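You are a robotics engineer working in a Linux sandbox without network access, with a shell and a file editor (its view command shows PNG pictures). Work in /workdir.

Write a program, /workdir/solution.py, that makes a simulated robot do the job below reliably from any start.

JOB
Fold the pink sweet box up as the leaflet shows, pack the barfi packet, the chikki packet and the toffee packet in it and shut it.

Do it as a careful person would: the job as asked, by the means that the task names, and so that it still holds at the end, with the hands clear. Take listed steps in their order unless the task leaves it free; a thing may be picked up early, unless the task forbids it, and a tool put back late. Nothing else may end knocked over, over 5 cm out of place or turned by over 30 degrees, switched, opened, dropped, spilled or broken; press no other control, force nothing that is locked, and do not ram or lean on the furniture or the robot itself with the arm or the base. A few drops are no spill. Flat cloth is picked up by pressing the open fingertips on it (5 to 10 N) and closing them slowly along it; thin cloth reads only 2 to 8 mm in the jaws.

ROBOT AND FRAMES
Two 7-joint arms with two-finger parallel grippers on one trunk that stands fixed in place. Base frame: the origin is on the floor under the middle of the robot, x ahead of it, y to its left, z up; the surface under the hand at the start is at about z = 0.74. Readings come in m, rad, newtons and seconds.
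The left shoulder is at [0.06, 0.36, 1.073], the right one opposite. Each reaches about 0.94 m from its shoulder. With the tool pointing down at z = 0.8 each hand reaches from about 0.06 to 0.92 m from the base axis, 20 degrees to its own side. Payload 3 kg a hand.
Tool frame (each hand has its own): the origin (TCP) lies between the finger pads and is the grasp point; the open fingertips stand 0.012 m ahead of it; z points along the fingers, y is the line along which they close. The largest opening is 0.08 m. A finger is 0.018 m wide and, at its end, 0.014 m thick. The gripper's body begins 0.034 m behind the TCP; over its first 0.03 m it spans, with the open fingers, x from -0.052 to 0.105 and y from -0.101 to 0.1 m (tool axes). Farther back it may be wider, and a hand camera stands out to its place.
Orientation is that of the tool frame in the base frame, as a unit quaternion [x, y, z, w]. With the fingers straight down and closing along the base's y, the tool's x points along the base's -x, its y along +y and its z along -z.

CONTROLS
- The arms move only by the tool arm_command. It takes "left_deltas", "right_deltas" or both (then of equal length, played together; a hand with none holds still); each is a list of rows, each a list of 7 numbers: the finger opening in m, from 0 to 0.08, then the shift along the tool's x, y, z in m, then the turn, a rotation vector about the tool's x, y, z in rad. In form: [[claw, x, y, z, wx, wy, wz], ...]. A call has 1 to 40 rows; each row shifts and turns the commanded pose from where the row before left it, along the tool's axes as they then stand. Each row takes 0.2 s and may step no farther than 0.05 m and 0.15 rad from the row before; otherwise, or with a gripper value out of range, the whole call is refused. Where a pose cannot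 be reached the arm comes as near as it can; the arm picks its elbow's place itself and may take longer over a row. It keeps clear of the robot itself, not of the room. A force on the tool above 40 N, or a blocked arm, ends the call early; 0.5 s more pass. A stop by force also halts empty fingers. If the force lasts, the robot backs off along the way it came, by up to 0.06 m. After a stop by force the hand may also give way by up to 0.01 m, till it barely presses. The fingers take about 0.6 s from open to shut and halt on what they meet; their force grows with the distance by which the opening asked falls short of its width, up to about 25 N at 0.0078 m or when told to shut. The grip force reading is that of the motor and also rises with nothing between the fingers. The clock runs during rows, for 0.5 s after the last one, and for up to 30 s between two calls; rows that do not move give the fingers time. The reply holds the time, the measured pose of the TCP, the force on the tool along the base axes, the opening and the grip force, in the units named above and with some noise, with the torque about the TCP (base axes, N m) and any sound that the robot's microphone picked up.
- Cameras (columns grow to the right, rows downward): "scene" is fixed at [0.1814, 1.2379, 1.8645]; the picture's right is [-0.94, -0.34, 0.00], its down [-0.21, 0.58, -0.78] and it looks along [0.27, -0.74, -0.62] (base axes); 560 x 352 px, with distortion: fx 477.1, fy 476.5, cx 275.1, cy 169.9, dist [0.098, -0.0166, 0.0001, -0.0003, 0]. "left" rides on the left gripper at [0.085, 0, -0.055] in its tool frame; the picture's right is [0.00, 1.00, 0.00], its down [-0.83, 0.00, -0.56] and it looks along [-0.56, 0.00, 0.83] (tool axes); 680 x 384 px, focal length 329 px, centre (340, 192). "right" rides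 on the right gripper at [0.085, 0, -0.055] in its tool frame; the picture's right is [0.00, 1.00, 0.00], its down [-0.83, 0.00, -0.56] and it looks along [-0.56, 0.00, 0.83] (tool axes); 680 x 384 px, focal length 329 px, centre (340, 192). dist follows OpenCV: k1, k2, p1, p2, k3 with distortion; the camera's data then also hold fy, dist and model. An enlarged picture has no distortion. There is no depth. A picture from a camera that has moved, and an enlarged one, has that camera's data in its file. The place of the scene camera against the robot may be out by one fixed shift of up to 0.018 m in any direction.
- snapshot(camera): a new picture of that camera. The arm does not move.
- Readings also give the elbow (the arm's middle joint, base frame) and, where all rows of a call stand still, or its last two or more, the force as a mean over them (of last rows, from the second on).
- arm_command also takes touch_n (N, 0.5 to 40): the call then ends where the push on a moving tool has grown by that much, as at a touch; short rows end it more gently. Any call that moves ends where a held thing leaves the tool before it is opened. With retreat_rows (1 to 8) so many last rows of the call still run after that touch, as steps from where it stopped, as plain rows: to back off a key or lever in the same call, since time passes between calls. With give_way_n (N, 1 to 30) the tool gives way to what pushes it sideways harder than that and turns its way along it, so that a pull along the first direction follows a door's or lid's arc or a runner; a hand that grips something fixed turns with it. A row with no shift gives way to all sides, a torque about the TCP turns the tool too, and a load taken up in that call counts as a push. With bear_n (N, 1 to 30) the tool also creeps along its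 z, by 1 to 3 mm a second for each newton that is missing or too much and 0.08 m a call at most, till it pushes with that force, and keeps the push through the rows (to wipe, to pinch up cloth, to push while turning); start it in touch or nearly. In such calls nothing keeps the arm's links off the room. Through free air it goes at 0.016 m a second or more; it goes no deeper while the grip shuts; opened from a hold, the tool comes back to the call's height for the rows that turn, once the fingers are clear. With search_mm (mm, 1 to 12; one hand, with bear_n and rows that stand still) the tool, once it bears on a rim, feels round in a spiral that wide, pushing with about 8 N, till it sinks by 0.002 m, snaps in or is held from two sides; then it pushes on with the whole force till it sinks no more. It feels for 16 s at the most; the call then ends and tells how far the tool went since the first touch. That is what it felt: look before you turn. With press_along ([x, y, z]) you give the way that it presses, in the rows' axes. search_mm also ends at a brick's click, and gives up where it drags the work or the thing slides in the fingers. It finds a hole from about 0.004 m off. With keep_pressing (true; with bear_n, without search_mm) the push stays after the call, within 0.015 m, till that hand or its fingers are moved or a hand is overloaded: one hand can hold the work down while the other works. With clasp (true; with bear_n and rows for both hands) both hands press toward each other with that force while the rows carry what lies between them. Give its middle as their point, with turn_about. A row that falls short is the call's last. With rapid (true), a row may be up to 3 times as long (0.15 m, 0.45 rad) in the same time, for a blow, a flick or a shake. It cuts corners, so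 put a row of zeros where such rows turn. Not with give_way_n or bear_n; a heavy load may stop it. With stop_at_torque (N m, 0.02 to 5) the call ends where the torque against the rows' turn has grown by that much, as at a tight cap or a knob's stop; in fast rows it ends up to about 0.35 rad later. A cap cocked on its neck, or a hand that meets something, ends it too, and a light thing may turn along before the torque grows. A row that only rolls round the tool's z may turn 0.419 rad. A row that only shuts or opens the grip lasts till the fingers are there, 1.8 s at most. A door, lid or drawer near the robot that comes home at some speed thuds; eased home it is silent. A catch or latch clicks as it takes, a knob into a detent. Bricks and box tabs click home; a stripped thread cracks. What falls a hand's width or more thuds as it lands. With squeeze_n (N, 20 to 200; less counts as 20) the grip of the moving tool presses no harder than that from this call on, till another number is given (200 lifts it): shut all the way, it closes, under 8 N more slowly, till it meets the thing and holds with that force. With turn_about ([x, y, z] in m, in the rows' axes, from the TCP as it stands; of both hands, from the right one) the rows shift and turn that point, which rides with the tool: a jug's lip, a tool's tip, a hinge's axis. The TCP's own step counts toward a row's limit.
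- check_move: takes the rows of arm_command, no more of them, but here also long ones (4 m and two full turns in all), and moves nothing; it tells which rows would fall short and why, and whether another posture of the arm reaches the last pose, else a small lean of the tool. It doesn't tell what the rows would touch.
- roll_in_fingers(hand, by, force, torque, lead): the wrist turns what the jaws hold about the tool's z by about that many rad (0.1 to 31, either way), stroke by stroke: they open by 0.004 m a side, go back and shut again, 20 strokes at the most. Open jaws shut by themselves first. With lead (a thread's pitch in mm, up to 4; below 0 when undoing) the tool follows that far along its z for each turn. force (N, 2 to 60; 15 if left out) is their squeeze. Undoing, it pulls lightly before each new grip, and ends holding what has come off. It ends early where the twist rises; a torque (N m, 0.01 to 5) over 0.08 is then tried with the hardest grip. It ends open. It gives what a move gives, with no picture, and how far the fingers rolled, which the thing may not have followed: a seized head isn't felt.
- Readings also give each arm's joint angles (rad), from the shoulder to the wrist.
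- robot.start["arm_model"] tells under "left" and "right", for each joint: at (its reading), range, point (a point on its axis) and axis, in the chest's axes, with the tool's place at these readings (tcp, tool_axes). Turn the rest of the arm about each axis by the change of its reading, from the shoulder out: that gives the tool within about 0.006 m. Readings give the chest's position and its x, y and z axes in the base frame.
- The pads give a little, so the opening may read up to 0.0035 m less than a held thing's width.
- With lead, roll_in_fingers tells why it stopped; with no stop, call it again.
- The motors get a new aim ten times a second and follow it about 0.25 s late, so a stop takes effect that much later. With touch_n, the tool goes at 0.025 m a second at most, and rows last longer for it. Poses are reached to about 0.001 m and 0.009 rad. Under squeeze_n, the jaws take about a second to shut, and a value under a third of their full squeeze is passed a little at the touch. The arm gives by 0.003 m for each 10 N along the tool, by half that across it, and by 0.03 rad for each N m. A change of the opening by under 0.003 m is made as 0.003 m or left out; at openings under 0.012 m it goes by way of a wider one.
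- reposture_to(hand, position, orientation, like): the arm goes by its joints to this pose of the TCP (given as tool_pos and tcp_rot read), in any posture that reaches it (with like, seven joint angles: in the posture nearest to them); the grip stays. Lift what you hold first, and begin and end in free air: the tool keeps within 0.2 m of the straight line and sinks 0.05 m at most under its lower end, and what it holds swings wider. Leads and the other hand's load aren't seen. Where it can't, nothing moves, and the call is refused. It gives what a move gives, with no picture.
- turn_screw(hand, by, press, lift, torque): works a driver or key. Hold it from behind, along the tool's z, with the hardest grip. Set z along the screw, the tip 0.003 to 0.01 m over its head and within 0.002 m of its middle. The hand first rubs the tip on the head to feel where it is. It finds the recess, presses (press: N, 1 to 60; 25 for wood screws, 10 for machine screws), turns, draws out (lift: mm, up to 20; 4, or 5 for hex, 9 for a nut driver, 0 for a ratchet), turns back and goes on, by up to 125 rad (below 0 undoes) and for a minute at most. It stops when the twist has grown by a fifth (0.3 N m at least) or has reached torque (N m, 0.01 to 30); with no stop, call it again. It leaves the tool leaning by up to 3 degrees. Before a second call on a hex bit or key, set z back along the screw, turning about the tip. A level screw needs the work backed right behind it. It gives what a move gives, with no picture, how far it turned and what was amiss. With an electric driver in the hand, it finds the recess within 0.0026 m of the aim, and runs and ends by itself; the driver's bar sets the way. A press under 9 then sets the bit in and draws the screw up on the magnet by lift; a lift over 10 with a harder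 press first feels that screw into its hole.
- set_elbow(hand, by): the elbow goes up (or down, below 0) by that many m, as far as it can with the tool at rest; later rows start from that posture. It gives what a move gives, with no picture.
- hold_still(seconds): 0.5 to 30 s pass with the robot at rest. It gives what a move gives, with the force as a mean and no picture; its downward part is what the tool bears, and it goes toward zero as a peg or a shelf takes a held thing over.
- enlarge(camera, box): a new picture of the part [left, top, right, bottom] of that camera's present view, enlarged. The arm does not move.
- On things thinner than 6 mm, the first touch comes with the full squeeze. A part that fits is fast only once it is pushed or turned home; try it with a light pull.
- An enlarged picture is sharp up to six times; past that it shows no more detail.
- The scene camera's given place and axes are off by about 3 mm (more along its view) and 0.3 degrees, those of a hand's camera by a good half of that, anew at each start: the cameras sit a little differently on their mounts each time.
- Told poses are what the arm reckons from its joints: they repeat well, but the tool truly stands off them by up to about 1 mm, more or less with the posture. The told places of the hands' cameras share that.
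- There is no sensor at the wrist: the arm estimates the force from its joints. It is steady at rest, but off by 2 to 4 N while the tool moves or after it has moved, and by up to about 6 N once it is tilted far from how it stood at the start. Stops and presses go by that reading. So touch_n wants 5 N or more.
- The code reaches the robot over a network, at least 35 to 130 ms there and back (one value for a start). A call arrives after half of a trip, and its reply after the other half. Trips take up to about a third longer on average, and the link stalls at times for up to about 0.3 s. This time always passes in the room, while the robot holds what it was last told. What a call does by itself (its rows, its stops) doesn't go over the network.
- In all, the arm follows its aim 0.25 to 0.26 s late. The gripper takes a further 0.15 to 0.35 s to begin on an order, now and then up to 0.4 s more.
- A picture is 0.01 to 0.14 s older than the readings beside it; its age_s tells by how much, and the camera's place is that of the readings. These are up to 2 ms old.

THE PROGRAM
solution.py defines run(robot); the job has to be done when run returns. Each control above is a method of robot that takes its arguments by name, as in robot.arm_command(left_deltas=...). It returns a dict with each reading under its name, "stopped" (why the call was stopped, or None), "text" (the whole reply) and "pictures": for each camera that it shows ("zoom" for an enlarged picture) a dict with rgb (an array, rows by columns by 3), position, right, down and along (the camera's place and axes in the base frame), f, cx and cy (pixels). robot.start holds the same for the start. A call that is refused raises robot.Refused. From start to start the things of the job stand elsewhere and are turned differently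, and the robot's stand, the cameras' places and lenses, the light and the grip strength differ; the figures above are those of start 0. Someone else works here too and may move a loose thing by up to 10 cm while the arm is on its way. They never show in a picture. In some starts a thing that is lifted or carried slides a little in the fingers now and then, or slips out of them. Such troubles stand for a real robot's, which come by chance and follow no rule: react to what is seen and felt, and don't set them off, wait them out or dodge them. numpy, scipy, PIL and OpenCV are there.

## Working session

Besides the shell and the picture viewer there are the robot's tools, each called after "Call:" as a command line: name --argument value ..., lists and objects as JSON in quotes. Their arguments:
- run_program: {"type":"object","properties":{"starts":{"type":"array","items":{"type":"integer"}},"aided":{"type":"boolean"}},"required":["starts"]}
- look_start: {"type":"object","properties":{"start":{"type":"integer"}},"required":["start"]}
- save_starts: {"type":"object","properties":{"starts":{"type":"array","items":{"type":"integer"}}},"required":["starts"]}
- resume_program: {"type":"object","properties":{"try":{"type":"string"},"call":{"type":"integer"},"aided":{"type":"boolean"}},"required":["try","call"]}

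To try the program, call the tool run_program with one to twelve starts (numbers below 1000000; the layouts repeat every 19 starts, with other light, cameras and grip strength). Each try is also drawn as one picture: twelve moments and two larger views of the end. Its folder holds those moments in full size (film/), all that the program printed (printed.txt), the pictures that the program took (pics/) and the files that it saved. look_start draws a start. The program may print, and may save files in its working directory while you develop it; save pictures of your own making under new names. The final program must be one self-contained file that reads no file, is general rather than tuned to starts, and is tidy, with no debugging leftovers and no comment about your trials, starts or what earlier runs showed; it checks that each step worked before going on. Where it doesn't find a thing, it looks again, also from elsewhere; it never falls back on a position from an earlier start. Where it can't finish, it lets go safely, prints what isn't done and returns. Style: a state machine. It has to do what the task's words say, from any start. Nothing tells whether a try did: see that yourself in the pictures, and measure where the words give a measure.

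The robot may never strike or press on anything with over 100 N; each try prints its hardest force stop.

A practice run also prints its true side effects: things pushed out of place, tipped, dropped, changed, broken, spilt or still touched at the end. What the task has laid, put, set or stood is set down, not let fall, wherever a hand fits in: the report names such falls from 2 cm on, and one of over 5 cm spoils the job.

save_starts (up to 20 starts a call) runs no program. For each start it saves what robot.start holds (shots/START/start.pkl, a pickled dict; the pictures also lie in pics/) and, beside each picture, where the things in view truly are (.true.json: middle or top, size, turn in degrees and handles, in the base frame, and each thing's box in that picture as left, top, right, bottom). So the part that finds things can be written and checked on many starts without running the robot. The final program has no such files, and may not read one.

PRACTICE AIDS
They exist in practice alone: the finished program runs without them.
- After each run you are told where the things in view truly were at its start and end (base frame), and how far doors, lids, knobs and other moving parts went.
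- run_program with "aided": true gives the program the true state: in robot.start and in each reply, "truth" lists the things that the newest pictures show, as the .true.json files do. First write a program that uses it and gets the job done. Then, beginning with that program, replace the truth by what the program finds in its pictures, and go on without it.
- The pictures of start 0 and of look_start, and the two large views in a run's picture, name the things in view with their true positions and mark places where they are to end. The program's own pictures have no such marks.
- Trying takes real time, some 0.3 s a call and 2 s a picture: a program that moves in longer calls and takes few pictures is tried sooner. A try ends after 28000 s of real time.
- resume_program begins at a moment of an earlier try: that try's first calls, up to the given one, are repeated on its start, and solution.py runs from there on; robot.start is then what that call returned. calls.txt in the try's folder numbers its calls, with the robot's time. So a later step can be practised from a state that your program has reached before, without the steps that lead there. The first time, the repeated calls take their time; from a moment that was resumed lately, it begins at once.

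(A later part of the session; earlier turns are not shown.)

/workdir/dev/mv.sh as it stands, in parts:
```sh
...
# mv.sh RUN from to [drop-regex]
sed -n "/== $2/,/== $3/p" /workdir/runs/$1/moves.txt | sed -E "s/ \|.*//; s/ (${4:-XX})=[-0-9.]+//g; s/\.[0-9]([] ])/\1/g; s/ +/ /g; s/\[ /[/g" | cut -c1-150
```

Call:
run_program --starts '[113,116,117,118,132,139]' --aided true

```text
start 113: the program ran to its end; ended at 1318 s after 974 calls; force stops 0; side effects: none; picture: runs/069_start113/film.png
truly, at the start (base frame, m): pink sweet box middle [0.522, 0.078, 0.741], turned -109.0 degrees; barfi packet middle [0.475, -0.304, 0.758], turned -114.0 degrees; pink sweet box inside top [0.526, 0.076, 0.743], turned -109.0 degrees; chikki packet middle [0.553, -0.338, 0.758], turned -114.0 degrees; toffee packet middle [0.631, -0.372, 0.758], turned -114.0 degrees; pink sweet box left back ear middle [0.642, 0.157, 0.741], turned to 0.0 degrees (shut 90.0, open 0.0); pink sweet box back wall middle [0.607, 0.048, 0.741], turned to -0.0 degrees (shut 90.0, open 0.0); pink sweet box left outer wall middle [0.564, 0.2, 0.741], turned to -0.0 degrees (shut 90.0, open 0.0); pink sweet box left lid wing middle [0.724, 0.122, 0.741], turned to 0.0 degrees (shut 90.0, open 0.0); pink sweet box left wall top middle [0.577, 0.236, 0.741], turned to 0.0 degrees (shut 90.0, open 0.0); pink sweet box lid middle [0.689, 0.02, 0.741], turned to -0.0 degrees (shut 90.0, open 0.0); pink sweet box left inner wall middle [0.589, 0.272, 0.741], turned to 0.0 degrees (shut 90.0, open 0.0); pink sweet box left front ear middle [0.476, 0.214, 0.741], turned to -0.0 degrees (shut 90.0, open 0.0); pink sweet box front wall middle [0.437, 0.107, 0.741], turned to 0.0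 degrees (shut 90.0, open 0.0); pink sweet box right back ear middle [0.568, -0.059, 0.741], turned to 0.0 degrees (shut 90.0, open 0.0); pink sweet box tuck flap middle [0.769, -0.008, 0.741], turned to -0.0 degrees (shut 90.0, open 0.0)
truly, at the end (base frame, m): pink sweet box middle [0.569, 0.264, 0.741], turned -90.0 degrees; pink sweet box inside top [0.573, 0.264, 0.743], turned -90.0 degrees; toffee packet middle [0.631, -0.372, 0.758], turned -114.0 degrees; pink sweet box right lid wing middle [0.622, 0.155, 0.864], turned to -1.1 degrees (shut 90.0, open 0.0); pink sweet box left lid wing middle [0.621, 0.372, 0.864], turned to 1.1 degrees (shut 90.0, open 0.0); pink sweet box tuck flap middle [0.62, 0.264, 0.949], turned to 0.6 degrees (shut 90.0, open 0.0); pink sweet box left wall top middle [0.57, 0.354, 0.813], turned to 89.9 degrees (shut 90.0, open 0.0); pink sweet box right inner wall middle [0.569, 0.061, 0.758], turned to -0.3 degrees (shut 90.0, open 0.0); pink sweet box right front ear middle [0.523, 0.152, 0.776], turned to 21.6 degrees (shut 90.0, open 0.0); pink sweet box lid middle [0.621, 0.264, 0.865], turned to -0.4 degrees (shut 90.0, open 0.0); pink sweet box right back ear middle [0.598, 0.173, 0.775], turned to 87.6 degrees (shut 90.0, open 0.0); pink sweet box left outer wall middle [0.57, 0.357, 0.777], turned to 89.6 degrees (shut 90.0, open 0.0); pink sweet box left inner wall middle [0.57, 0.35, 0.778], turned to 89.5 degrees (shut 90.0, open 0.0); pink sweet box left back ear middle [0.599, 0.354, 0.775], turned to 89.5 degrees (shut 90.0, open 0.0); pink sweet box right wall top middle [0.569, 0.096, 0.743], turned to 24.0 degrees (shut 90.0, open 0.0); pink sweet box left front ear middle [0.539, 0.354, 0.776], turned to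 89.5 degrees (shut 90.0, open 0.0)
truly, parts that move: pink sweet box left back ear turns from 90 (shut) to 0 (open) degrees: 0 at the start, -28.1 to 144.5 on the way, 89.5 at the end; pink sweet box back wall turns from 90 (shut) to 0 (open) degrees: -0 at the start, -0 to 148.4 on the way, 91 at the end; pink sweet box left outer wall turns from 90 (shut) to 0 (open) degrees: -0 at the start, -0 to 90.3 on the way, 89.6 at the end; pink sweet box left lid wing turns from 90 (shut) to 0 (open) degrees: 0 at the start, -1.5 to 5.1 on the way, 1.1 at the end; pink sweet box left wall top turns from 90 (shut) to 0 (open) degrees: 0 at the start, 0 to 99 on the way, 89.9 at the end; pink sweet box lid turns from 90 (shut) to 0 (open) degrees: -0 at the start, -0.7 to 9 on the way, -0.4 at the end; pink sweet box left inner wall turns from 90 (shut) to 0 (open) degrees: 0 at the start, 0 to 109.7 on the way, 89.5 at the end; pink sweet box left front ear turns from 90 (shut) to 0 (open) degrees: -0 at the start, -8.1 to 144.7 on the way, 89.5 at the end
Not done: roll the right wall, fold the right wing, fold the left wing, fold the flap, pack the barfi packet, pack the chikki packet, pack the toffee packet, tuck the flap in, press the lid shut.

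start 116: the program ran to its end; ended at 869 s after 532 calls; force stops 0; side effects: none; picture: runs/069_start116/film.png
truly, at the start (base frame, m): pink sweet box middle [0.531, 0.116, 0.741], turned -90.0 degrees; barfi packet middle [0.737, -0.143, 0.758], turned 172.0 degrees; pink sweet box inside top [0.535, 0.116, 0.743], turned -90.0 degrees; chikki packet middle [0.725, -0.227, 0.758], turned 172.0 degrees; toffee packet middle [0.713, -0.311, 0.758], turned 172.0 degrees; pink sweet box back wall middle [0.621, 0.116, 0.741], turned to -0.0 degrees (shut 90.0, open 0.0); pink sweet box left back ear middle [0.619, 0.23, 0.741], turned to 0.0 degrees (shut 90.0, open 0.0); pink sweet box left outer wall middle [0.531, 0.245, 0.741], turned to -0.0 degrees (shut 90.0, open 0.0); pink sweet box left lid wing middle [0.708, 0.224, 0.741], turned to 0.0 degrees (shut 90.0, open 0.0); pink sweet box lid middle [0.709, 0.116, 0.741], turned to -0.0 degrees (shut 90.0, open 0.0); pink sweet box left wall top middle [0.531, 0.283, 0.741], turned to 0.0 degrees (shut 90.0, open 0.0); pink sweet box left inner wall middle [0.531, 0.322, 0.741], turned to 0.0 degrees (shut 90.0, open 0.0); pink sweet box left front ear middle [0.443, 0.229, 0.741], turned to -0.0 degrees (shut 90.0, open 0.0); pink sweet box front wall middle [0.442, 0.115, 0.741], turned to -0.0 degrees (shut 90.0, open 0.0); pink sweet box right back ear middle [0.62, 0.002, 0.741], turned to 0.0 degrees (shut 90.0, open 0.0); pink sweet box right outer wall middle [0.532, -0.013, 0.741], turned to -0.0 degrees (shut 90.0, open 0.0)
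truly, at the end (base frame, m): pink sweet box right wall top middle [0.554, 0.073, 0.813], turned to 89.8 degrees (shut 90.0, open 0.0); pink sweet box left wall top middle [0.54, 0.252, 0.813], turned to 89.8 degrees (shut 90.0, open 0.0); pink sweet box right lid wing middle [0.555, 0.081, 0.785], turned to 90.3 degrees (shut 90.0, open 0.0); pink sweet box right outer wall middle [0.554, 0.069, 0.777], turned to 89.6 degrees (shut 90.0, open 0.0); pink sweet box left lid wing middle [0.542, 0.244, 0.785], turned to 90.1 degrees (shut 90.0, open 0.0); pink sweet box left outer wall middle [0.54, 0.256, 0.777], turned to 89.6 degrees (shut 90.0, open 0.0); pink sweet box right inner wall middle [0.554, 0.076, 0.778], turned to 89.6 degrees (shut 90.0, open 0.0); pink sweet box left inner wall middle [0.54, 0.249, 0.778], turned to 89.7 degrees (shut 90.0, open 0.0); pink sweet box lid middle [0.547, 0.163, 0.812], turned to 89.9 degrees (shut 90.0, open 0.0); pink sweet box back wall middle [0.6, 0.167, 0.777], turned to 91.0 degrees (shut 90.0, open 0.0); pink sweet box tuck flap middle [0.496, 0.159, 0.779], turned to 89.8 degrees (shut 90.0, open 0.0); pink sweet box front wall middle [0.493, 0.158, 0.777], turned to 89.3 degrees (shut 90.0, open 0.0); sweets board middle [0.725, -0.227, 0.745], turned 172.0 degrees
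truly, parts that move: pink sweet box back wall turns from 90 (shut) to 0 (open) degrees: -0 at the start, -0 to 148.3 on the way, 91 at the end; pink sweet box left back ear turns from 90 (shut) to 0 (open) degrees: 0 at the start, -27.8 to 148.1 on the way, 89.5 at the end; pink sweet box left outer wall turns from 90 (shut) to 0 (open) degrees: -0 at the start, -0 to 90.4 on the way, 89.6 at the end; pink sweet box left lid wing turns from 90 (shut) to 0 (open) degrees: 0 at the start, -1.5 to 153.2 on the way, 90.1 at the end; pink sweet box lid turns from 90 (shut) to 0 (open) degrees: -0 at the start, -106.2 to 89.9 on the way, 89.9 at the end; pink sweet box left wall top turns from 90 (shut) to 0 (open) degrees: 0 at the start, 0 to 99 on the way, 89.8 at the end; pink sweet box left inner wall turns from 90 (shut) to 0 (open) degrees: 0 at the start, 0 to 110.8 on the way, 89.7 at the end; pink sweet box left front ear turns from 90 (shut) to 0 (open) degrees: -0 at the start, -10.7 to 146.8 on the way, 89.5 at the end
The box is packed and shut.

start 117: the program ran to its end; ended at 943 s after 568 calls; force stops 0; side effects: none; picture: runs/069_start117/film.png
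truly, at the start (base frame, m): pink sweet box middle [0.527, 0.127, 0.741], turned -86.0 degrees; barfi packet middle [0.584, -0.203, 0.758], turned -175.0 degrees; pink sweet box inside top [0.531, 0.128, 0.743], turned -86.0 degrees; chikki packet middle [0.592, -0.287, 0.758], turned -175.0 degrees; toffee packet middle [0.599, -0.372, 0.758], turned -175.0 degrees; pink sweet box left back ear middle [0.608, 0.247, 0.741], turned to 0.0 degrees (shut 90.0, open 0.0); pink sweet box back wall middle [0.617, 0.133, 0.741], turned to -0.0 degrees (shut 90.0, open 0.0); pink sweet box left lid wing middle [0.697, 0.247, 0.741], turned to 0.0 degrees (shut 90.0, open 0.0); pink sweet box lid middle [0.704, 0.139, 0.741], turned to -0.0 degrees (shut 90.0, open 0.0); pink sweet box left outer wall middle [0.519, 0.256, 0.741], turned to -0.0 degrees (shut 90.0, open 0.0); sweets board middle [0.592, -0.287, 0.745], turned -175.0 degrees; pink sweet box left wall top middle [0.516, 0.295, 0.741], turned to 0.0 degrees (shut 90.0, open 0.0); pink sweet box tuck flap middle [0.788, 0.145, 0.741], turned to -0.0 degrees (shut 90.0, open 0.0); pink sweet box right back ear middle [0.622, 0.019, 0.741], turned to 0.0 degrees (shut 90.0, open 0.0); pink sweet box right lid wing middle [0.711, 0.031, 0.741], turned to 0.0 degrees (shut 90.0, open 0.0); pink sweet box left inner wall middle [0.514, 0.333, 0.741], turned to 0.0 degrees (shut 90.0, open 0.0)
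truly, at the end (base frame, m): pink sweet box right wall top middle [0.552, 0.072, 0.813], turned to 89.7 degrees (shut 90.0, open 0.0); pink sweet box left wall top middle [0.541, 0.252, 0.813], turned to 89.3 degrees (shut 90.0, open 0.0); pink sweet box right lid wing middle [0.553, 0.08, 0.785], turned to 90.3 degrees (shut 90.0, open 0.0); pink sweet box right outer wall middle [0.552, 0.069, 0.777], turned to 89.6 degrees (shut 90.0, open 0.0); pink sweet box left lid wing middle [0.543, 0.244, 0.785], turned to 90.8 degrees (shut 90.0, open 0.0); pink sweet box left outer wall middle [0.541, 0.255, 0.777], turned to 89.6 degrees (shut 90.0, open 0.0); pink sweet box right inner wall middle [0.552, 0.076, 0.778], turned to 89.8 degrees (shut 90.0, open 0.0); pink sweet box left inner wall middle [0.541, 0.248, 0.778], turned to 90.1 degrees (shut 90.0, open 0.0); pink sweet box lid middle [0.547, 0.162, 0.811], turned to 90.6 degrees (shut 90.0, open 0.0); pink sweet box back wall middle [0.6, 0.165, 0.777], turned to 91.0 degrees (shut 90.0, open 0.0); pink sweet box tuck flap middle [0.495, 0.159, 0.778], turned to 89.1 degrees (shut 90.0, open 0.0); pink sweet box front wall middle [0.492, 0.159, 0.777], turned to 89.3 degrees (shut 90.0, open 0.0); sweets board middle [0.592, -0.287, 0.745], turned -175.0 degrees; sweet box leaflet middle [0.941, 0.141, 0.873], turned -85.0 degrees
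truly, parts that move: pink sweet box left back ear turns from 90 (shut) to 0 (open) degrees: 0 at the start, -33.3 to 146.2 on the way, 89.5 at the end; pink sweet box back wall turns from 90 (shut) to 0 (open) degrees: -0 at the start, -0 to 149.7 on the way, 91 at the end; pink sweet box left lid wing turns from 90 (shut) to 0 (open) degrees: 0 at the start, -1.3 to 154.6 on the way, 90.8 at the end; pink sweet box lid turns from 90 (shut) to 0 (open) degrees: -0 at the start, -107.3 to 90.6 on the way, 90.6 at the end; pink sweet box left outer wall turns from 90 (shut) to 0 (open) degrees: -0 at the start, -0 to 90.4 on the way, 89.6 at the end; pink sweet box left wall top turns from 90 (shut) to 0 (open) degrees: 0 at the start, 0 to 99.3 on the way, 89.3 at the end; pink sweet box tuck flap turns from 90 (shut) to 0 (open) degrees: -0 at the start, -1.2 to 129.7 on the way, 89.1 at the end; pink sweet box right back ear turns from 90 (shut) to 0 (open) degrees: 0 at the start, -33.3 to 146.8 on the way, 89.5 at the end
raise the back wall: a move was stopped: stopped in row 1 (right hand): FAKE #57
The box is packed and shut.

start 118: the program ran to its end; ended at 932 s after 574 calls; force stops 0; side effects: none; picture: runs/069_start118/film.png
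truly, at the start (base frame, m): pink sweet box middle [0.425, 0.073, 0.741], turned -80.0 degrees; barfi packet middle [0.611, -0.385, 0.758], turned 11.0 degrees; pink sweet box inside top [0.429, 0.074, 0.743], turned -80.0 degrees; chikki packet middle [0.595, -0.302, 0.758], turned 11.0 degrees; toffee packet middle [0.579, -0.218, 0.758], turned 11.0 degrees; sweet box leaflet middle [0.84, 0.086, 0.873], turned -91.0 degrees; pink sweet box tuck flap middle [0.683, 0.119, 0.741], turned to -0.0 degrees (shut 90.0, open 0.0); pink sweet box lid middle [0.6, 0.104, 0.741], turned to -0.0 degrees (shut 90.0, open 0.0); pink sweet box left lid wing middle [0.58, 0.211, 0.741], turned to 0.0 degrees (shut 90.0, open 0.0); pink sweet box right lid wing middle [0.618, -0.002, 0.741], turned to 0.0 degrees (shut 90.0, open 0.0); pink sweet box back wall middle [0.513, 0.089, 0.741], turned to -0.0 degrees (shut 90.0, open 0.0); pink sweet box left back ear middle [0.492, 0.201, 0.741], turned to 0.0 degrees (shut 90.0, open 0.0); pink sweet box right back ear middle [0.532, -0.023, 0.741], turned to 0.0 degrees (shut 90.0, open 0.0); sweets board middle [0.595, -0.302, 0.745], turned 11.0 degrees; pink sweet box left outer wall middle [0.402, 0.2, 0.741], turned to -0.0 degrees (shut 90.0, open 0.0); pink sweet box right outer wall middle [0.448, -0.054, 0.741], turned to -0.0 degrees (shut 90.0, open 0.0)
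truly, at the end (base frame, m): pink sweet box right wall top middle [0.523, 0.076, 0.813], turned to 89.8 degrees (shut 90.0, open 0.0); pink sweet box left wall top middle [0.507, 0.255, 0.813], turned to 89.6 degrees (shut 90.0, open 0.0); pink sweet box right lid wing middle [0.524, 0.084, 0.785], turned to 90.2 degrees (shut 90.0, open 0.0); pink sweet box left lid wing middle [0.51, 0.247, 0.785], turned to 90.9 degrees (shut 90.0, open 0.0); pink sweet box right outer wall middle [0.523, 0.072, 0.777], turned to 89.6 degrees (shut 90.0, open 0.0); pink sweet box left outer wall middle [0.507, 0.259, 0.777], turned to 89.6 degrees (shut 90.0, open 0.0); pink sweet box right inner wall middle [0.523, 0.079, 0.778], turned to 89.6 degrees (shut 90.0, open 0.0); pink sweet box left inner wall middle [0.508, 0.251, 0.778], turned to 89.9 degrees (shut 90.0, open 0.0); pink sweet box lid middle [0.516, 0.165, 0.811], turned to 90.7 degrees (shut 90.0, open 0.0); pink sweet box back wall middle [0.568, 0.17, 0.777], turned to 91.0 degrees (shut 90.0, open 0.0); pink sweet box tuck flap middle [0.464, 0.161, 0.777], turned to 88.9 degrees (shut 90.0, open 0.0); pink sweet box front wall middle [0.461, 0.161, 0.777], turned to 89.3 degrees (shut 90.0, open 0.0); sweets board middle [0.595, -0.302, 0.745], turned 11.0 degrees; sweet box leaflet middle [0.84, 0.086, 0.873], turned -91.0 degrees
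truly, parts that move: pink sweet box tuck flap turns from 90 (shut) to 0 (open) degrees: -0 at the start, -0.4 to 128.9 on the way, 88.9 at the end; pink sweet box lid turns from 90 (shut) to 0 (open) degrees: -0 at the start, -105.7 to 90.7 on the way, 90.7 at the end; pink sweet box left lid wing turns from 90 (shut) to 0 (open) degrees: 0 at the start, -1.4 to 154.5 on the way, 90.9 at the end; pink sweet box right lid wing turns from 90 (shut) to 0 (open) degrees: 0 at the start, -1.4 to 154.6 on the way, 90.2 at the end; pink sweet box back wall turns from 90 (shut) to 0 (open) degrees: -0 at the start, -0 to 148.5 on the way, 91 at the end; pink sweet box left back ear turns from 90 (shut) to 0 (open) degrees: 0 at the start, -28.3 to 147.6 on the way, 89.5 at the end; pink sweet box right back ear turns from 90 (shut) to 0 (open) degrees: 0 at the start, -28.3 to 146.6 on the way, 89.5 at the end; pink sweet box left outer wall turns from 90 (shut) to 0 (open) degrees: -0 at the start, -0 to 90.4 on the way, 89.6 at the end
tuck the flap in: a move was stopped: stopped in row 1 (right hand): FAKE #511
tuck the flap in: a move was stopped: stopped in row 1 (right hand): FAKE #527
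The box is packed and shut.

start 132: the program ran to its end; ended at 941 s after 562 calls; force stops 0; side effects: none; picture: runs/069_start132/film.png
truly, at the start (base frame, m): pink sweet box middle [0.522, 0.078, 0.741], turned -109.0 degrees; barfi packet middle [0.475, -0.304, 0.758], turned -114.0 degrees; pink sweet box inside top [0.526, 0.076, 0.743], turned -109.0 degrees; chikki packet middle [0.553, -0.338, 0.758], turned -114.0 degrees; toffee packet middle [0.631, -0.372, 0.758], turned -114.0 degrees; sweets board middle [0.553, -0.338, 0.745], turned -114.0 degrees; pink sweet box front wall middle [0.437, 0.107, 0.741], turned to 0.0 degrees (shut 90.0, open 0.0); pink sweet box right front ear middle [0.401, -0.001, 0.741], turned to -0.0 degrees (shut 90.0, open 0.0); pink sweet box right outer wall middle [0.48, -0.044, 0.741], turned to -0.0 degrees (shut 90.0, open 0.0); pink sweet box right inner wall middle [0.454, -0.117, 0.741], turned to 0.0 degrees (shut 90.0, open 0.0); pink sweet box right wall top middle [0.467, -0.081, 0.741], turned to 0.0 degrees (shut 90.0, open 0.0); pink sweet box left front ear middle [0.476, 0.214, 0.741], turned to -0.0 degrees (shut 90.0, open 0.0); pink sweet box back wall middle [0.607, 0.048, 0.741], turned to -0.0 degrees (shut 90.0, open 0.0); pink sweet box right back ear middle [0.568, -0.059, 0.741], turned to 0.0 degrees (shut 90.0, open 0.0); pink sweet box left outer wall middle [0.564, 0.2, 0.741], turned to -0.0 degrees (shut 90.0, open 0.0); pink sweet box left wall top middle [0.577, 0.236, 0.741], turned to 0.0 degrees (shut 90.0, open 0.0)
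truly, at the end (base frame, m): pink sweet box right wall top middle [0.551, 0.073, 0.813], turned to 89.9 degrees (shut 90.0, open 0.0); pink sweet box left wall top middle [0.538, 0.253, 0.813], turned to 89.6 degrees (shut 90.0, open 0.0); pink sweet box right lid wing middle [0.552, 0.081, 0.785], turned to 89.2 degrees (shut 90.0, open 0.0); pink sweet box right outer wall middle [0.551, 0.07, 0.777], turned to 89.6 degrees (shut 90.0, open 0.0); pink sweet box left lid wing middle [0.54, 0.245, 0.785], turned to 90.5 degrees (shut 90.0, open 0.0); pink sweet box left outer wall middle [0.537, 0.256, 0.777], turned to 89.6 degrees (shut 90.0, open 0.0); pink sweet box right inner wall middle [0.55, 0.077, 0.778], turned to 89.6 degrees (shut 90.0, open 0.0); pink sweet box left inner wall middle [0.538, 0.249, 0.778], turned to 89.9 degrees (shut 90.0, open 0.0); pink sweet box lid middle [0.544, 0.163, 0.811], turned to 90.8 degrees (shut 90.0, open 0.0); pink sweet box back wall middle [0.597, 0.167, 0.777], turned to 91.0 degrees (shut 90.0, open 0.0); pink sweet box tuck flap middle [0.493, 0.159, 0.777], turned to 88.9 degrees (shut 90.0, open 0.0); pink sweet box front wall middle [0.49, 0.159, 0.777], turned to 89.3 degrees (shut 90.0, open 0.0); sweets board middle [0.553, -0.338, 0.745], turned -114.0 degrees; sweet box leaflet middle [0.942, 0.03, 0.873], turned -90.0 degrees
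truly, parts that move: pink sweet box front wall turns from 90 (shut) to 0 (open) degrees: 0 at the start, 0 to 141 on the way, 89.3 at the end; pink sweet box right front ear turns from 90 (shut) to 0 (open) degrees: -0 at the start, -9.4 to 146.8 on the way, 89.5 at the end; pink sweet box right outer wall turns from 90 (shut) to 0 (open) degrees: -0 at the start, -0.1 to 90.4 on the way, 89.6 at the end; pink sweet box right inner wall turns from 90 (shut) to 0 (open) degrees: 0 at the start, -0.2 to 100.1 on the way, 89.6 at the end; pink sweet box right wall top turns from 90 (shut) to 0 (open) degrees: 0 at the start, -0.2 to 99.4 on the way, 89.9 at the end; pink sweet box left front ear turns from 90 (shut) to 0 (open) degrees: -0 at the start, -9.4 to 148.5 on the way, 89.5 at the end; pink sweet box back wall turns from 90 (shut) to 0 (open) degrees: -0 at the start, -0 to 148.2 on the way, 91 at the end; pink sweet box right back ear turns from 90 (shut) to 0 (open) degrees: 0 at the start, -27.8 to 143.9 on the way, 89.5 at the end
pack the toffee packet: a move was stopped: stopped in row 1 (right hand): FAKE #483
The box is packed and shut.

start 139: the program ran to its end; ended at 1039 s after 646 calls; force stops 1, the hardest at 40 N; side effects: none; picture: runs/069_start139/film.png
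truly, at the start (base frame, m): pink sweet box middle [0.612, 0.23, 0.741], turned -43.0 degrees; barfi packet middle [0.692, -0.379, 0.758], turned 15.0 degrees; pink sweet box inside top [0.615, 0.233, 0.743], turned -43.0 degrees; chikki packet middle [0.67, -0.297, 0.758], turned 15.0 degrees; toffee packet middle [0.648, -0.215, 0.758], turned 15.0 degrees; pink sweet box front wall middle [0.551, 0.165, 0.741], turned to 0.0 degrees (shut 90.0, open 0.0); pink sweet box back wall middle [0.674, 0.295, 0.741], turned to -0.0 degrees (shut 90.0, open 0.0); pink sweet box left outer wall middle [0.519, 0.318, 0.741], turned to -0.0 degrees (shut 90.0, open 0.0); pink sweet box left front ear middle [0.469, 0.244, 0.741], turned to -0.0 degrees (shut 90.0, open 0.0); pink sweet box right outer wall middle [0.706, 0.141, 0.741], turned to -0.0 degrees (shut 90.0, open 0.0); pink sweet box left back ear middle [0.59, 0.372, 0.741], turned to 0.0 degrees (shut 90.0, open 0.0); pink sweet box right front ear middle [0.635, 0.087, 0.741], turned to -0.0 degrees (shut 90.0, open 0.0); pink sweet box right back ear middle [0.756, 0.215, 0.741], turned to 0.0 degrees (shut 90.0, open 0.0); pink sweet box left wall top middle [0.491, 0.345, 0.741], turned to 0.0 degrees (shut 90.0, open 0.0); pink sweet box right wall top middle [0.734, 0.114, 0.741], turned to 0.0 degrees (shut 90.0, open 0.0); pink sweet box lid middle [0.735, 0.358, 0.741], turned to -0.0 degrees (shut 90.0, open 0.0)
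truly, at the end (base frame, m): pink sweet box right wall top middle [0.559, 0.073, 0.813], turned to 89.5 degrees (shut 90.0, open 0.0); pink sweet box left wall top middle [0.541, 0.253, 0.813], turned to 88.7 degrees (shut 90.0, open 0.0); pink sweet box right lid wing middle [0.56, 0.082, 0.784], turned to 89.9 degrees (shut 90.0, open 0.0); pink sweet box right outer wall middle [0.56, 0.07, 0.777], turned to 89.6 degrees (shut 90.0, open 0.0); pink sweet box left lid wing middle [0.544, 0.245, 0.784], turned to 90.2 degrees (shut 90.0, open 0.0); pink sweet box left outer wall middle [0.541, 0.256, 0.777], turned to 89.6 degrees (shut 90.0, open 0.0); pink sweet box right inner wall middle [0.559, 0.077, 0.778], turned to 89.9 degrees (shut 90.0, open 0.0); pink sweet box left inner wall middle [0.542, 0.249, 0.778], turned to 90.7 degrees (shut 90.0, open 0.0); pink sweet box lid middle [0.551, 0.163, 0.81], turned to 91.5 degrees (shut 90.0, open 0.0); pink sweet box back wall middle [0.603, 0.168, 0.777], turned to 91.0 degrees (shut 90.0, open 0.0); pink sweet box front wall middle [0.496, 0.158, 0.777], turned to 89.3 degrees (shut 90.0, open 0.0); pink sweet box tuck flap middle [0.499, 0.158, 0.776], turned to 88.2 degrees (shut 90.0, open 0.0); sweets board middle [0.67, -0.297, 0.745], turned 15.0 degrees; sweet box leaflet middle [0.97, 0.043, 0.873], turned -105.0 degrees
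truly, parts that move: pink sweet box front wall turns from 90 (shut) to 0 (open) degrees: 0 at the start, 0 to 141.4 on the way, 89.3 at the end; pink sweet box back wall turns from 90 (shut) to 0 (open) degrees: -0 at the start, -0 to 148.4 on the way, 91 at the end; pink sweet box left outer wall turns from 90 (shut) to 0 (open) degrees: -0 at the start, -0 to 90.4 on the way, 89.6 at the end; pink sweet box left front ear turns from 90 (shut) to 0 (open) degrees: -0 at the start, -10.1 to 147.3 on the way, 89.5 at the end; pink sweet box right outer wall turns from 90 (shut) to 0 (open) degrees: -0 at the start, -0.2 to 90.4 on the way, 89.6 at the end; pink sweet box left back ear turns from 90 (shut) to 0 (open) degrees: 0 at the start, -28.1 to 148.2 on the way, 89.5 at the end; pink sweet box right front ear turns from 90 (shut) to 0 (open) degrees: -0 at the start, -10.1 to 147.3 on the way, 89.5 at the end; pink sweet box right back ear turns from 90 (shut) to 0 (open) degrees: 0 at the start, -28.1 to 146.7 on the way, 89.5 at the end
fold the right back ear: a move was stopped: stopped in row 1 (left hand): FAKE #115
fold the left back ear: a move was stopped: stopped in row 1 (right hand): FAKE #178
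pack the toffee packet: a move was stopped: stopped in row 1 (right hand): FAKE #566
The box is packed and shut.
```

```bash
cd /workdir; sed -n '/== fold the right back ear/,$p' runs/069_start113/log.txt | grep -v "held thing" | cut -c1-160 | head -60; grep -B1 -A3 "passed its" runs/069_start139/log.txt | cut -c1-160
```

```text
== fold the right back ear #104 t=196
  look#109r 0.96 at [530.9 173.7] -0.4 ? B=87 rbe=-12 
  look#113r 0.96 at [531.  173.5] -0.4 true[-0.9 -1.3] 0.0 B=87 
  look#123r 0.95 at [586.  266.4] 0.3 true[-1.  -1.1] 0.0 B=84 
  look#135r 0.93 at [585.8 267. ] 0.3 true[-0.7 -1.4] -0.1 B=71 rbe=91 
== fold the right front ear #135 t=249
  look#137r 0.92 at [586.  267.4] 0.4 true[-0.9 -1.8] -0.1 B=72 rfe=-1 
  look#140r 0.93 at [585.9 267.3] 0.3 true[-1.  -1.8] -0.0 B=71 
  look#149r 0.92 at [585.4 267.7] 0.2 true[-1.1 -1.8] -0.1 B=72 rfe=90 
== fold the left back ear #149 t=276
  look#156l 0.92 at [584.1 268.9] 0.3 ? B=72 lbe=-12 rbe=90/88 
  look#160l 0.90 at [583.8 268.7] 0.3 true[-0.7 -2.7] -0.1 B=72 
  look#171l 0.90 at [583.2 180.8] 0.3 true[-1.  -3.2] -0.0 B=72 
  look#182l 0.88 at [584.3 179.5] -0.0 true[-1.5 -2.4] -0.2 B=71 lbe=88 
== fold the left front ear #182 t=330
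  look#184l 0.88 at [584.3 180.2] -0.1 true[-1.5 -3.1] -0.2 B=71 lfe=-0 
  look#187l 0.88 at [584.4 180.2] -0.1 true[-1.6 -3. ] -0.2 B=71 
  look#197l 0.87 at [584.3 179.6] -0.2 true[-1.4 -3.2] -0.1 B=71 lfe=88 
== straighten the back wall #197 t=359
  look#199l 0.87 at [584.  179.7] -0.3 true[-1.1 -3.3] -0.1 B=71 
  look#202l 0.87 at [584.  179.5] -0.2 true[-1.1 -3.1] -0.1 B=71 rfe=86/88 
  look#207l 0.83 at [583.5 178.2] -0.0 true[-1.2 -1.9] -0.1 B=89 
== roll the left wall #207 t=370
  look#209l 0.84 at [583.5 178.5] -0.0 true[-1.2 -2.3] -0.1 B=89 lo=0 lt=0 li=0 
  look#212l 0.83 at [583.5 178.3] -0.0 true[-1.2 -2.1] -0.1 B=89 
   >> #251 heard: click, click
  look#267l 0.74 at [582.5 177.9] -0.1 true[-1.4 -2. ] -0.0 B=89 lfe=84/90 lo=90 lt=90 li=90 rw=-4/-1 
== roll the right wall #267 t=452
  look#274r 0.93 at [582.  178.1] -0.0 true[-1.  -2.1] 0.0 B=89 ro=0 rt=0 ri=0 
  look#279r 0.90 at [582.2 177.4] -0.1 true[-1.  -1.4] 0.0 B=88 
  look#290r 0.91 at [583.8 266.8] 0.1 true[-1.5 -3.5] -0.3 B=89 
  look#387r 0.80 at [581.9 264.7] -0.1 true[-1.8 -2.6] 0.0 B=89 rfe=89/39 ro=2 rt=2 ri=2 
  look#390r 0.81 at [581.1 264.7] 0.0 true[-1.  -2.6] -0.1 B=89 rfe=93/39 
  look#488r 0.79 at [580.9 263.8] 0.1 true[-0.8 -1.8] -0.1 B=89 L=4/1 ro=2 rt=2 ri=2 
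  look#493r 0.79 at [580.4 265.2] 0.3 true[-1.1 -3.2] -0.3 B=92 
  look#585r 0.84 at [579.1 263.9] -0.1 true[-1.3 -2. ] 0.1 B=92 ro=5 rt=5 ri=5 
  look#590r 0.82 at [577.8 265.6] -0.0 true[-1.4 -3.6] 0.0 B=92 
  look#684r 0.83 at [576.8 264.6] -0.3 true[-1.8 -2.5] 0.2 B=92 ro=5 rt=5 ri=5 
  look#687r 0.84 at [576.2 264.7] -0.0 true[-1.3 -2.7] -0.0 B=92 
  look#780r 0.84 at [575.  265.1] -0.1 true[-1.1 -3.1] -0.0 B=92 ro=5 rt=5 ri=5 
  look#783r 0.83 at [574.9 264.6] -0.1 true[-1.2 -2.6] 0.0 B=92 
  look#870r 0.74 at [574.3 264.8] -0.3 true[-1.7 -1.6] 0.1 B=92 rfe=94/22 ro=5 rt=5 ri=5 
  look#875r 0.74 at [574.  265.3] -0.4 true[-2.5 -2. ] -0.1 B=92 rfe=95/22 
  look#967r 0.82 at [572.6 267.3] -0.4 true[-1.6 -3.3] 0.4 B=92 ro=5 rt=5 ri=5 
== fold the right wing #967 t=1309
== fold the left wing #967 t=1309
== fold the flap #967 t=1309
== pack the barfi packet #967 t=1309
== pack the chikki packet #967 t=1309
== pack the toffee packet #967 t=1309
== tuck the flap in #967 t=1309
== press the lid shut #967 t=1309
== end #967 t=1309
!! Not done: roll the right wall, fold the right wing, fold the left wing, fold the flap, pack the barfi packet, pack the chikki packet, pack the toffee packet,
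   >> #271 stopped in row 11 (left hand): the held thing left the tool; the commanded pose is now the measured one
   >> #295 stopped in row 3 (left hand): the force on the tool passed its limit at 40 N (the readings are from after the stop); the commanded pose is now the me
  look#309l 0.73 at [583.  183.4] 0.6 true[-0.9 -1.1] -0.2 B=86 lo=52 lt=52 li=52 rw=-4/-1 
  look#314l 0.75 at [582.3 184.2] 0.5 true[-0.1 -1.7] 0.0 B=85 rfe=80/83 
   >> #319 stopped in row 8 (left hand): the held thing left the tool; the commanded pose is now the measured one
```

```bash
cd /workdir && cat > dev/sh.sh <<'E'
#!/bin/bash
# sh.sh RUN from to [drop-regex]
sed -E "s/ \|.*//; s/ (${4:-XX})=[-0-9.]+//g; s/\.[0-9]([] ])/\1/g; s/ +/ /g; s/\[ /[/g" /workdir/runs/$1/moves.txt | cut -c1-140 | awk -v a=$2 -v b=$3 '{n=substr($1,2)+0} n>=a && n<=b'
E
chmod +x dev/sh.sh; n=$(grep "== roll the right" runs/069_start113/log.txt | sed -E 's/.*#([0-9]+).*/\1/'); dev/sh.sh 069_start113 $((n+8)) $((n+62)) 'lfe|lbe|lw|rw|T|L|lo|lt|li'
```

```text
#275 461 l[9 200. 230. ] F[-1. 1 1] g80 rbe=87 rfe=88 true[-1. -2] 0.0
#276 elbow left [164 370 1381] [164 378 1381] [-0.531, 0.08, 0.452, 2.224, 0.183, 0.866, -1.772]
#277 464 l[-58 62 109] F[-2 1 1] g45 B=88 F=90 true[-0 -2. ] -0.0
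#278 465 r[10 -199 229] F[-1. -1 0] g80 B=88 F=90 true[-0 -2. ] -0.0
#280 469 l[-58 63. 46] F[-3 0 -0] g45 B=88 F=90 rfe=88 true[-1. -1] 0.0
#281 470 l[-54 62 46] F[-2 0 0] g2 B=88 F=90 rfe=88 true[-1 -1] 0.1
#282 471 l[-54 62 46] F[-2 0 0] g2 r[10 -199 229] F[-0 -2. 0] g80 B=88 F=90 rfe=88 true[-1 -1] 0.1
#283 473 l[-54 62 47. ] F[-2 -1 0] g2 r[9 -199 230. ] F[-1 -2 -1. ] g80 B=88 F=90 rfe=88 true[-1 -1] 0.1
#284 474 l[-54 62 47. ] F[-1 -1 0] g2 r[9 -199 230] F[-1 -2 -1. ] g80 B=88 F=90 rfe=88 true[-1 -1] -0.0
#285 474 l[-54 62 46] F[-3. -1 1] g2 r[9 -199 230] F[-1 -2 -0] g80 B=88 F=90 rfe=88 true[-1 -1] -0.0
#286 475 l[-55 62 46] F[-2 -1 7] g2 B=88 F=90 rfe=88 true[-1 -1] -0.2
#287 476 l[-55 62 46] F[-2 0 13] g2 B=88 F=90 rfe=88 true[-2 -1] -0.2
#288 477 l[-56. 62 46] F[0 0 12] g2 B=88 F=90 rfe=88 true[-2 -1] -0.2
#289 478 r[9 -199 230] F[-1 -2 -0] g80 B=88 F=90 rfe=88 true[-2 -1] -0.2
#291 481 r[0 -268 169] F[-0 -2 -0] g65 B=88 F=90 rfe=88 true[-1 -3] -0.4
#292 483 r[1 -288 14] F[-0 -2 0] g65 M[18. 7. -6.] B=88 F=90 true[-1 -3] -0.1
#293 485 r[1 -288 8] F[-4 -5 9] g64 M[62. -3 22. ] B=88 F=89 true[-0 -3] -0.2
#294 485 r[1 -289 9] F[-1 -3 3] g64 M[39. -11 -7. ] B=88 F=89 true[-0 -3] -0.2
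#295 487 r[1 -286 9] F[-1 -6 3] g64 M[47. -13 -4. ] B=88 F=89 true[-0 -3] -0.2
#296 491 r[0 -236 91. ] F[-0 -2 -0] g65 B=88 F=89 true[-0 -3] -0.2
#297 493 r[1 -271 73] F[-0 -2 -0] g65 B=88 F=89 true[-0 -3] -0.2
#298 495 r[-4 -295 5. ] F[-1 -2 0] g65 M[43. -14 7. ] B=88 F=89 true[-0 -3] -0.2
#299 497 r[-3 -271 24] F[-1 -2 -1] g65 M[19. -16. -18.] B=88 F=89 true[-0 -3] -0.2
#300 502 r[-3 -131 76] F[-0 -2 0] g65 F=89 rbe=87 rfe=88 true[-1. -3] -0.1
#301 505 r[-3 -66 61] F[-1 -2 0. ] g80 B=88 F=89 rbe=87 rfe=88 true[-1. -3] -0.2
#302 506 r[-4 -66 44] F[0 -3 -0] g80 B=88 F=89 rbe=87 rfe=88 true[-1. -3] -0.2
#303 508 r[-3 -66 31] F[-0 -3 -0] g80 B=88 F=89 rbe=87 rfe=88 true[-1. -3] -0.1
#304 509 r[-4 -65 29] F[1. -2 0] g79 B=88 F=89 rbe=87 rfe=88 true[-1 -3] -0.2
#305 509 r[-4 -65 28] F[1 -3 4] g79 B=88 F=89 rbe=87 rfe=88 true[-1 -3] -0.3
#306 510 r[-4 -65 28. ] F[0 -4 7] g79 B=88 F=89 rbe=87 rfe=88 true[-1 -3] -0.3
#307 511 r[-4 -65 27] F[0 -5 11] g79 B=88 F=89 rbe=87 rfe=88 true[-1 -3] -0.3
#308 512 r[-4 -65 27. ] F[-0 -5. 13] g79 B=88 F=89 rbe=87 rfe=88 true[-1 -3] -0.3
#309 513 r[-4 -69 23] F[3 0 11] g79 B=88 F=89 rbe=87 rfe=90 true[-1 -3] -0.3
#310 514 r[-4 -69 22] F[-0 -5 17. ] g80 B=88 F=89 rbe=87 rfe=90 true[-1 -3] -0.3
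#311 515 r[-3 -74 20. ] F[3 -4. 16] g80 B=88 F=90 rbe=87 rfe=89 true[-1 -3] -0.2
#312 515 r[-3 -74 19] F[1 -1 18] g80 B=88 F=90 rbe=87 rfe=90 true[-1 -3] -0.1
#313 516 r[-2 -79 17] F[3 -1 16] g80 B=88 F=90 rbe=87 rfe=90 true[-1 -3] -0.1
#314 517 r[-2 -78 17. ] F[1 -3. 20] g80 B=88 F=91 rbe=87 rfe=90 true[-1 -3] -0.1
#315 518 r[-2. -84. 15] F[1. -3 21] g80 B=88 F=91 rbe=87 rfe=88 true[-1 -3] 0.1
#317 526 r[-4 -86 33] F[-1 -1 -1. ] g80 B=88 F=90 rbe=87 rfe=86 true[-3 -3] -0.0
#318 529 r[-3 -82 33. ] F[-0 -2 0] g28 B=88 F=90 rbe=88 rfe=88 true[-2 -3] -0.1
#319 531 r[-4 -90 38] F[-1 -2 -1] g13 F=90 rbe=87 rfe=88 true[-2 -3] -0.1
#320 532 r[-4 -90 38] F[-1 -4 -0] g2 F=90 rbe=93 rfe=93 true[-2 -3] -0.1
#321 533 r[-4 -91 39. ] F[-1 -3 -1. ] g2 F=90 rbe=92 rfe=92 true[-2 -3] -0.1
#322 533 r[-4 -93 39] F[1. -2 0] g2 F=90 rbe=90 rfe=91 true[-3. -3] -0.2
#323 535 r[-4 -93. 37] F[-1 -2 -1] g9 F=90 rbe=87 rfe=88 true[-3. -3] -0.2
#324 536 r[-7 -96 35] F[-0 -2. -0] g9 F=90 rbe=87 rfe=88 true[-3. -3] -0.2
#325 537 r[-10 -98 33] F[-0 -1 -1. ] g9 F=90 rbe=87 rfe=87 true[-3. -3] -0.2
#326 538 r[-12 -101 30. ] F[-1 -1 -1] g9 F=90 rbe=87 rfe=83 true[-3. -3] -0.2
#327 539 r[-14 -103 27] F[-0 -1 -0] g9 F=90 rbe=87 rfe=78 true[-3. -3] -0.2
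#328 540 r[-16 -106 25] F[0 -1 -0] g9 F=90 rbe=87 rfe=72 true[-3 -3] -0.3
#329 541 r[-18 -108 23] F[0 -1 -0] g9 F=90 rbe=87 rfe=69 true[-3 -3] -0.3
```

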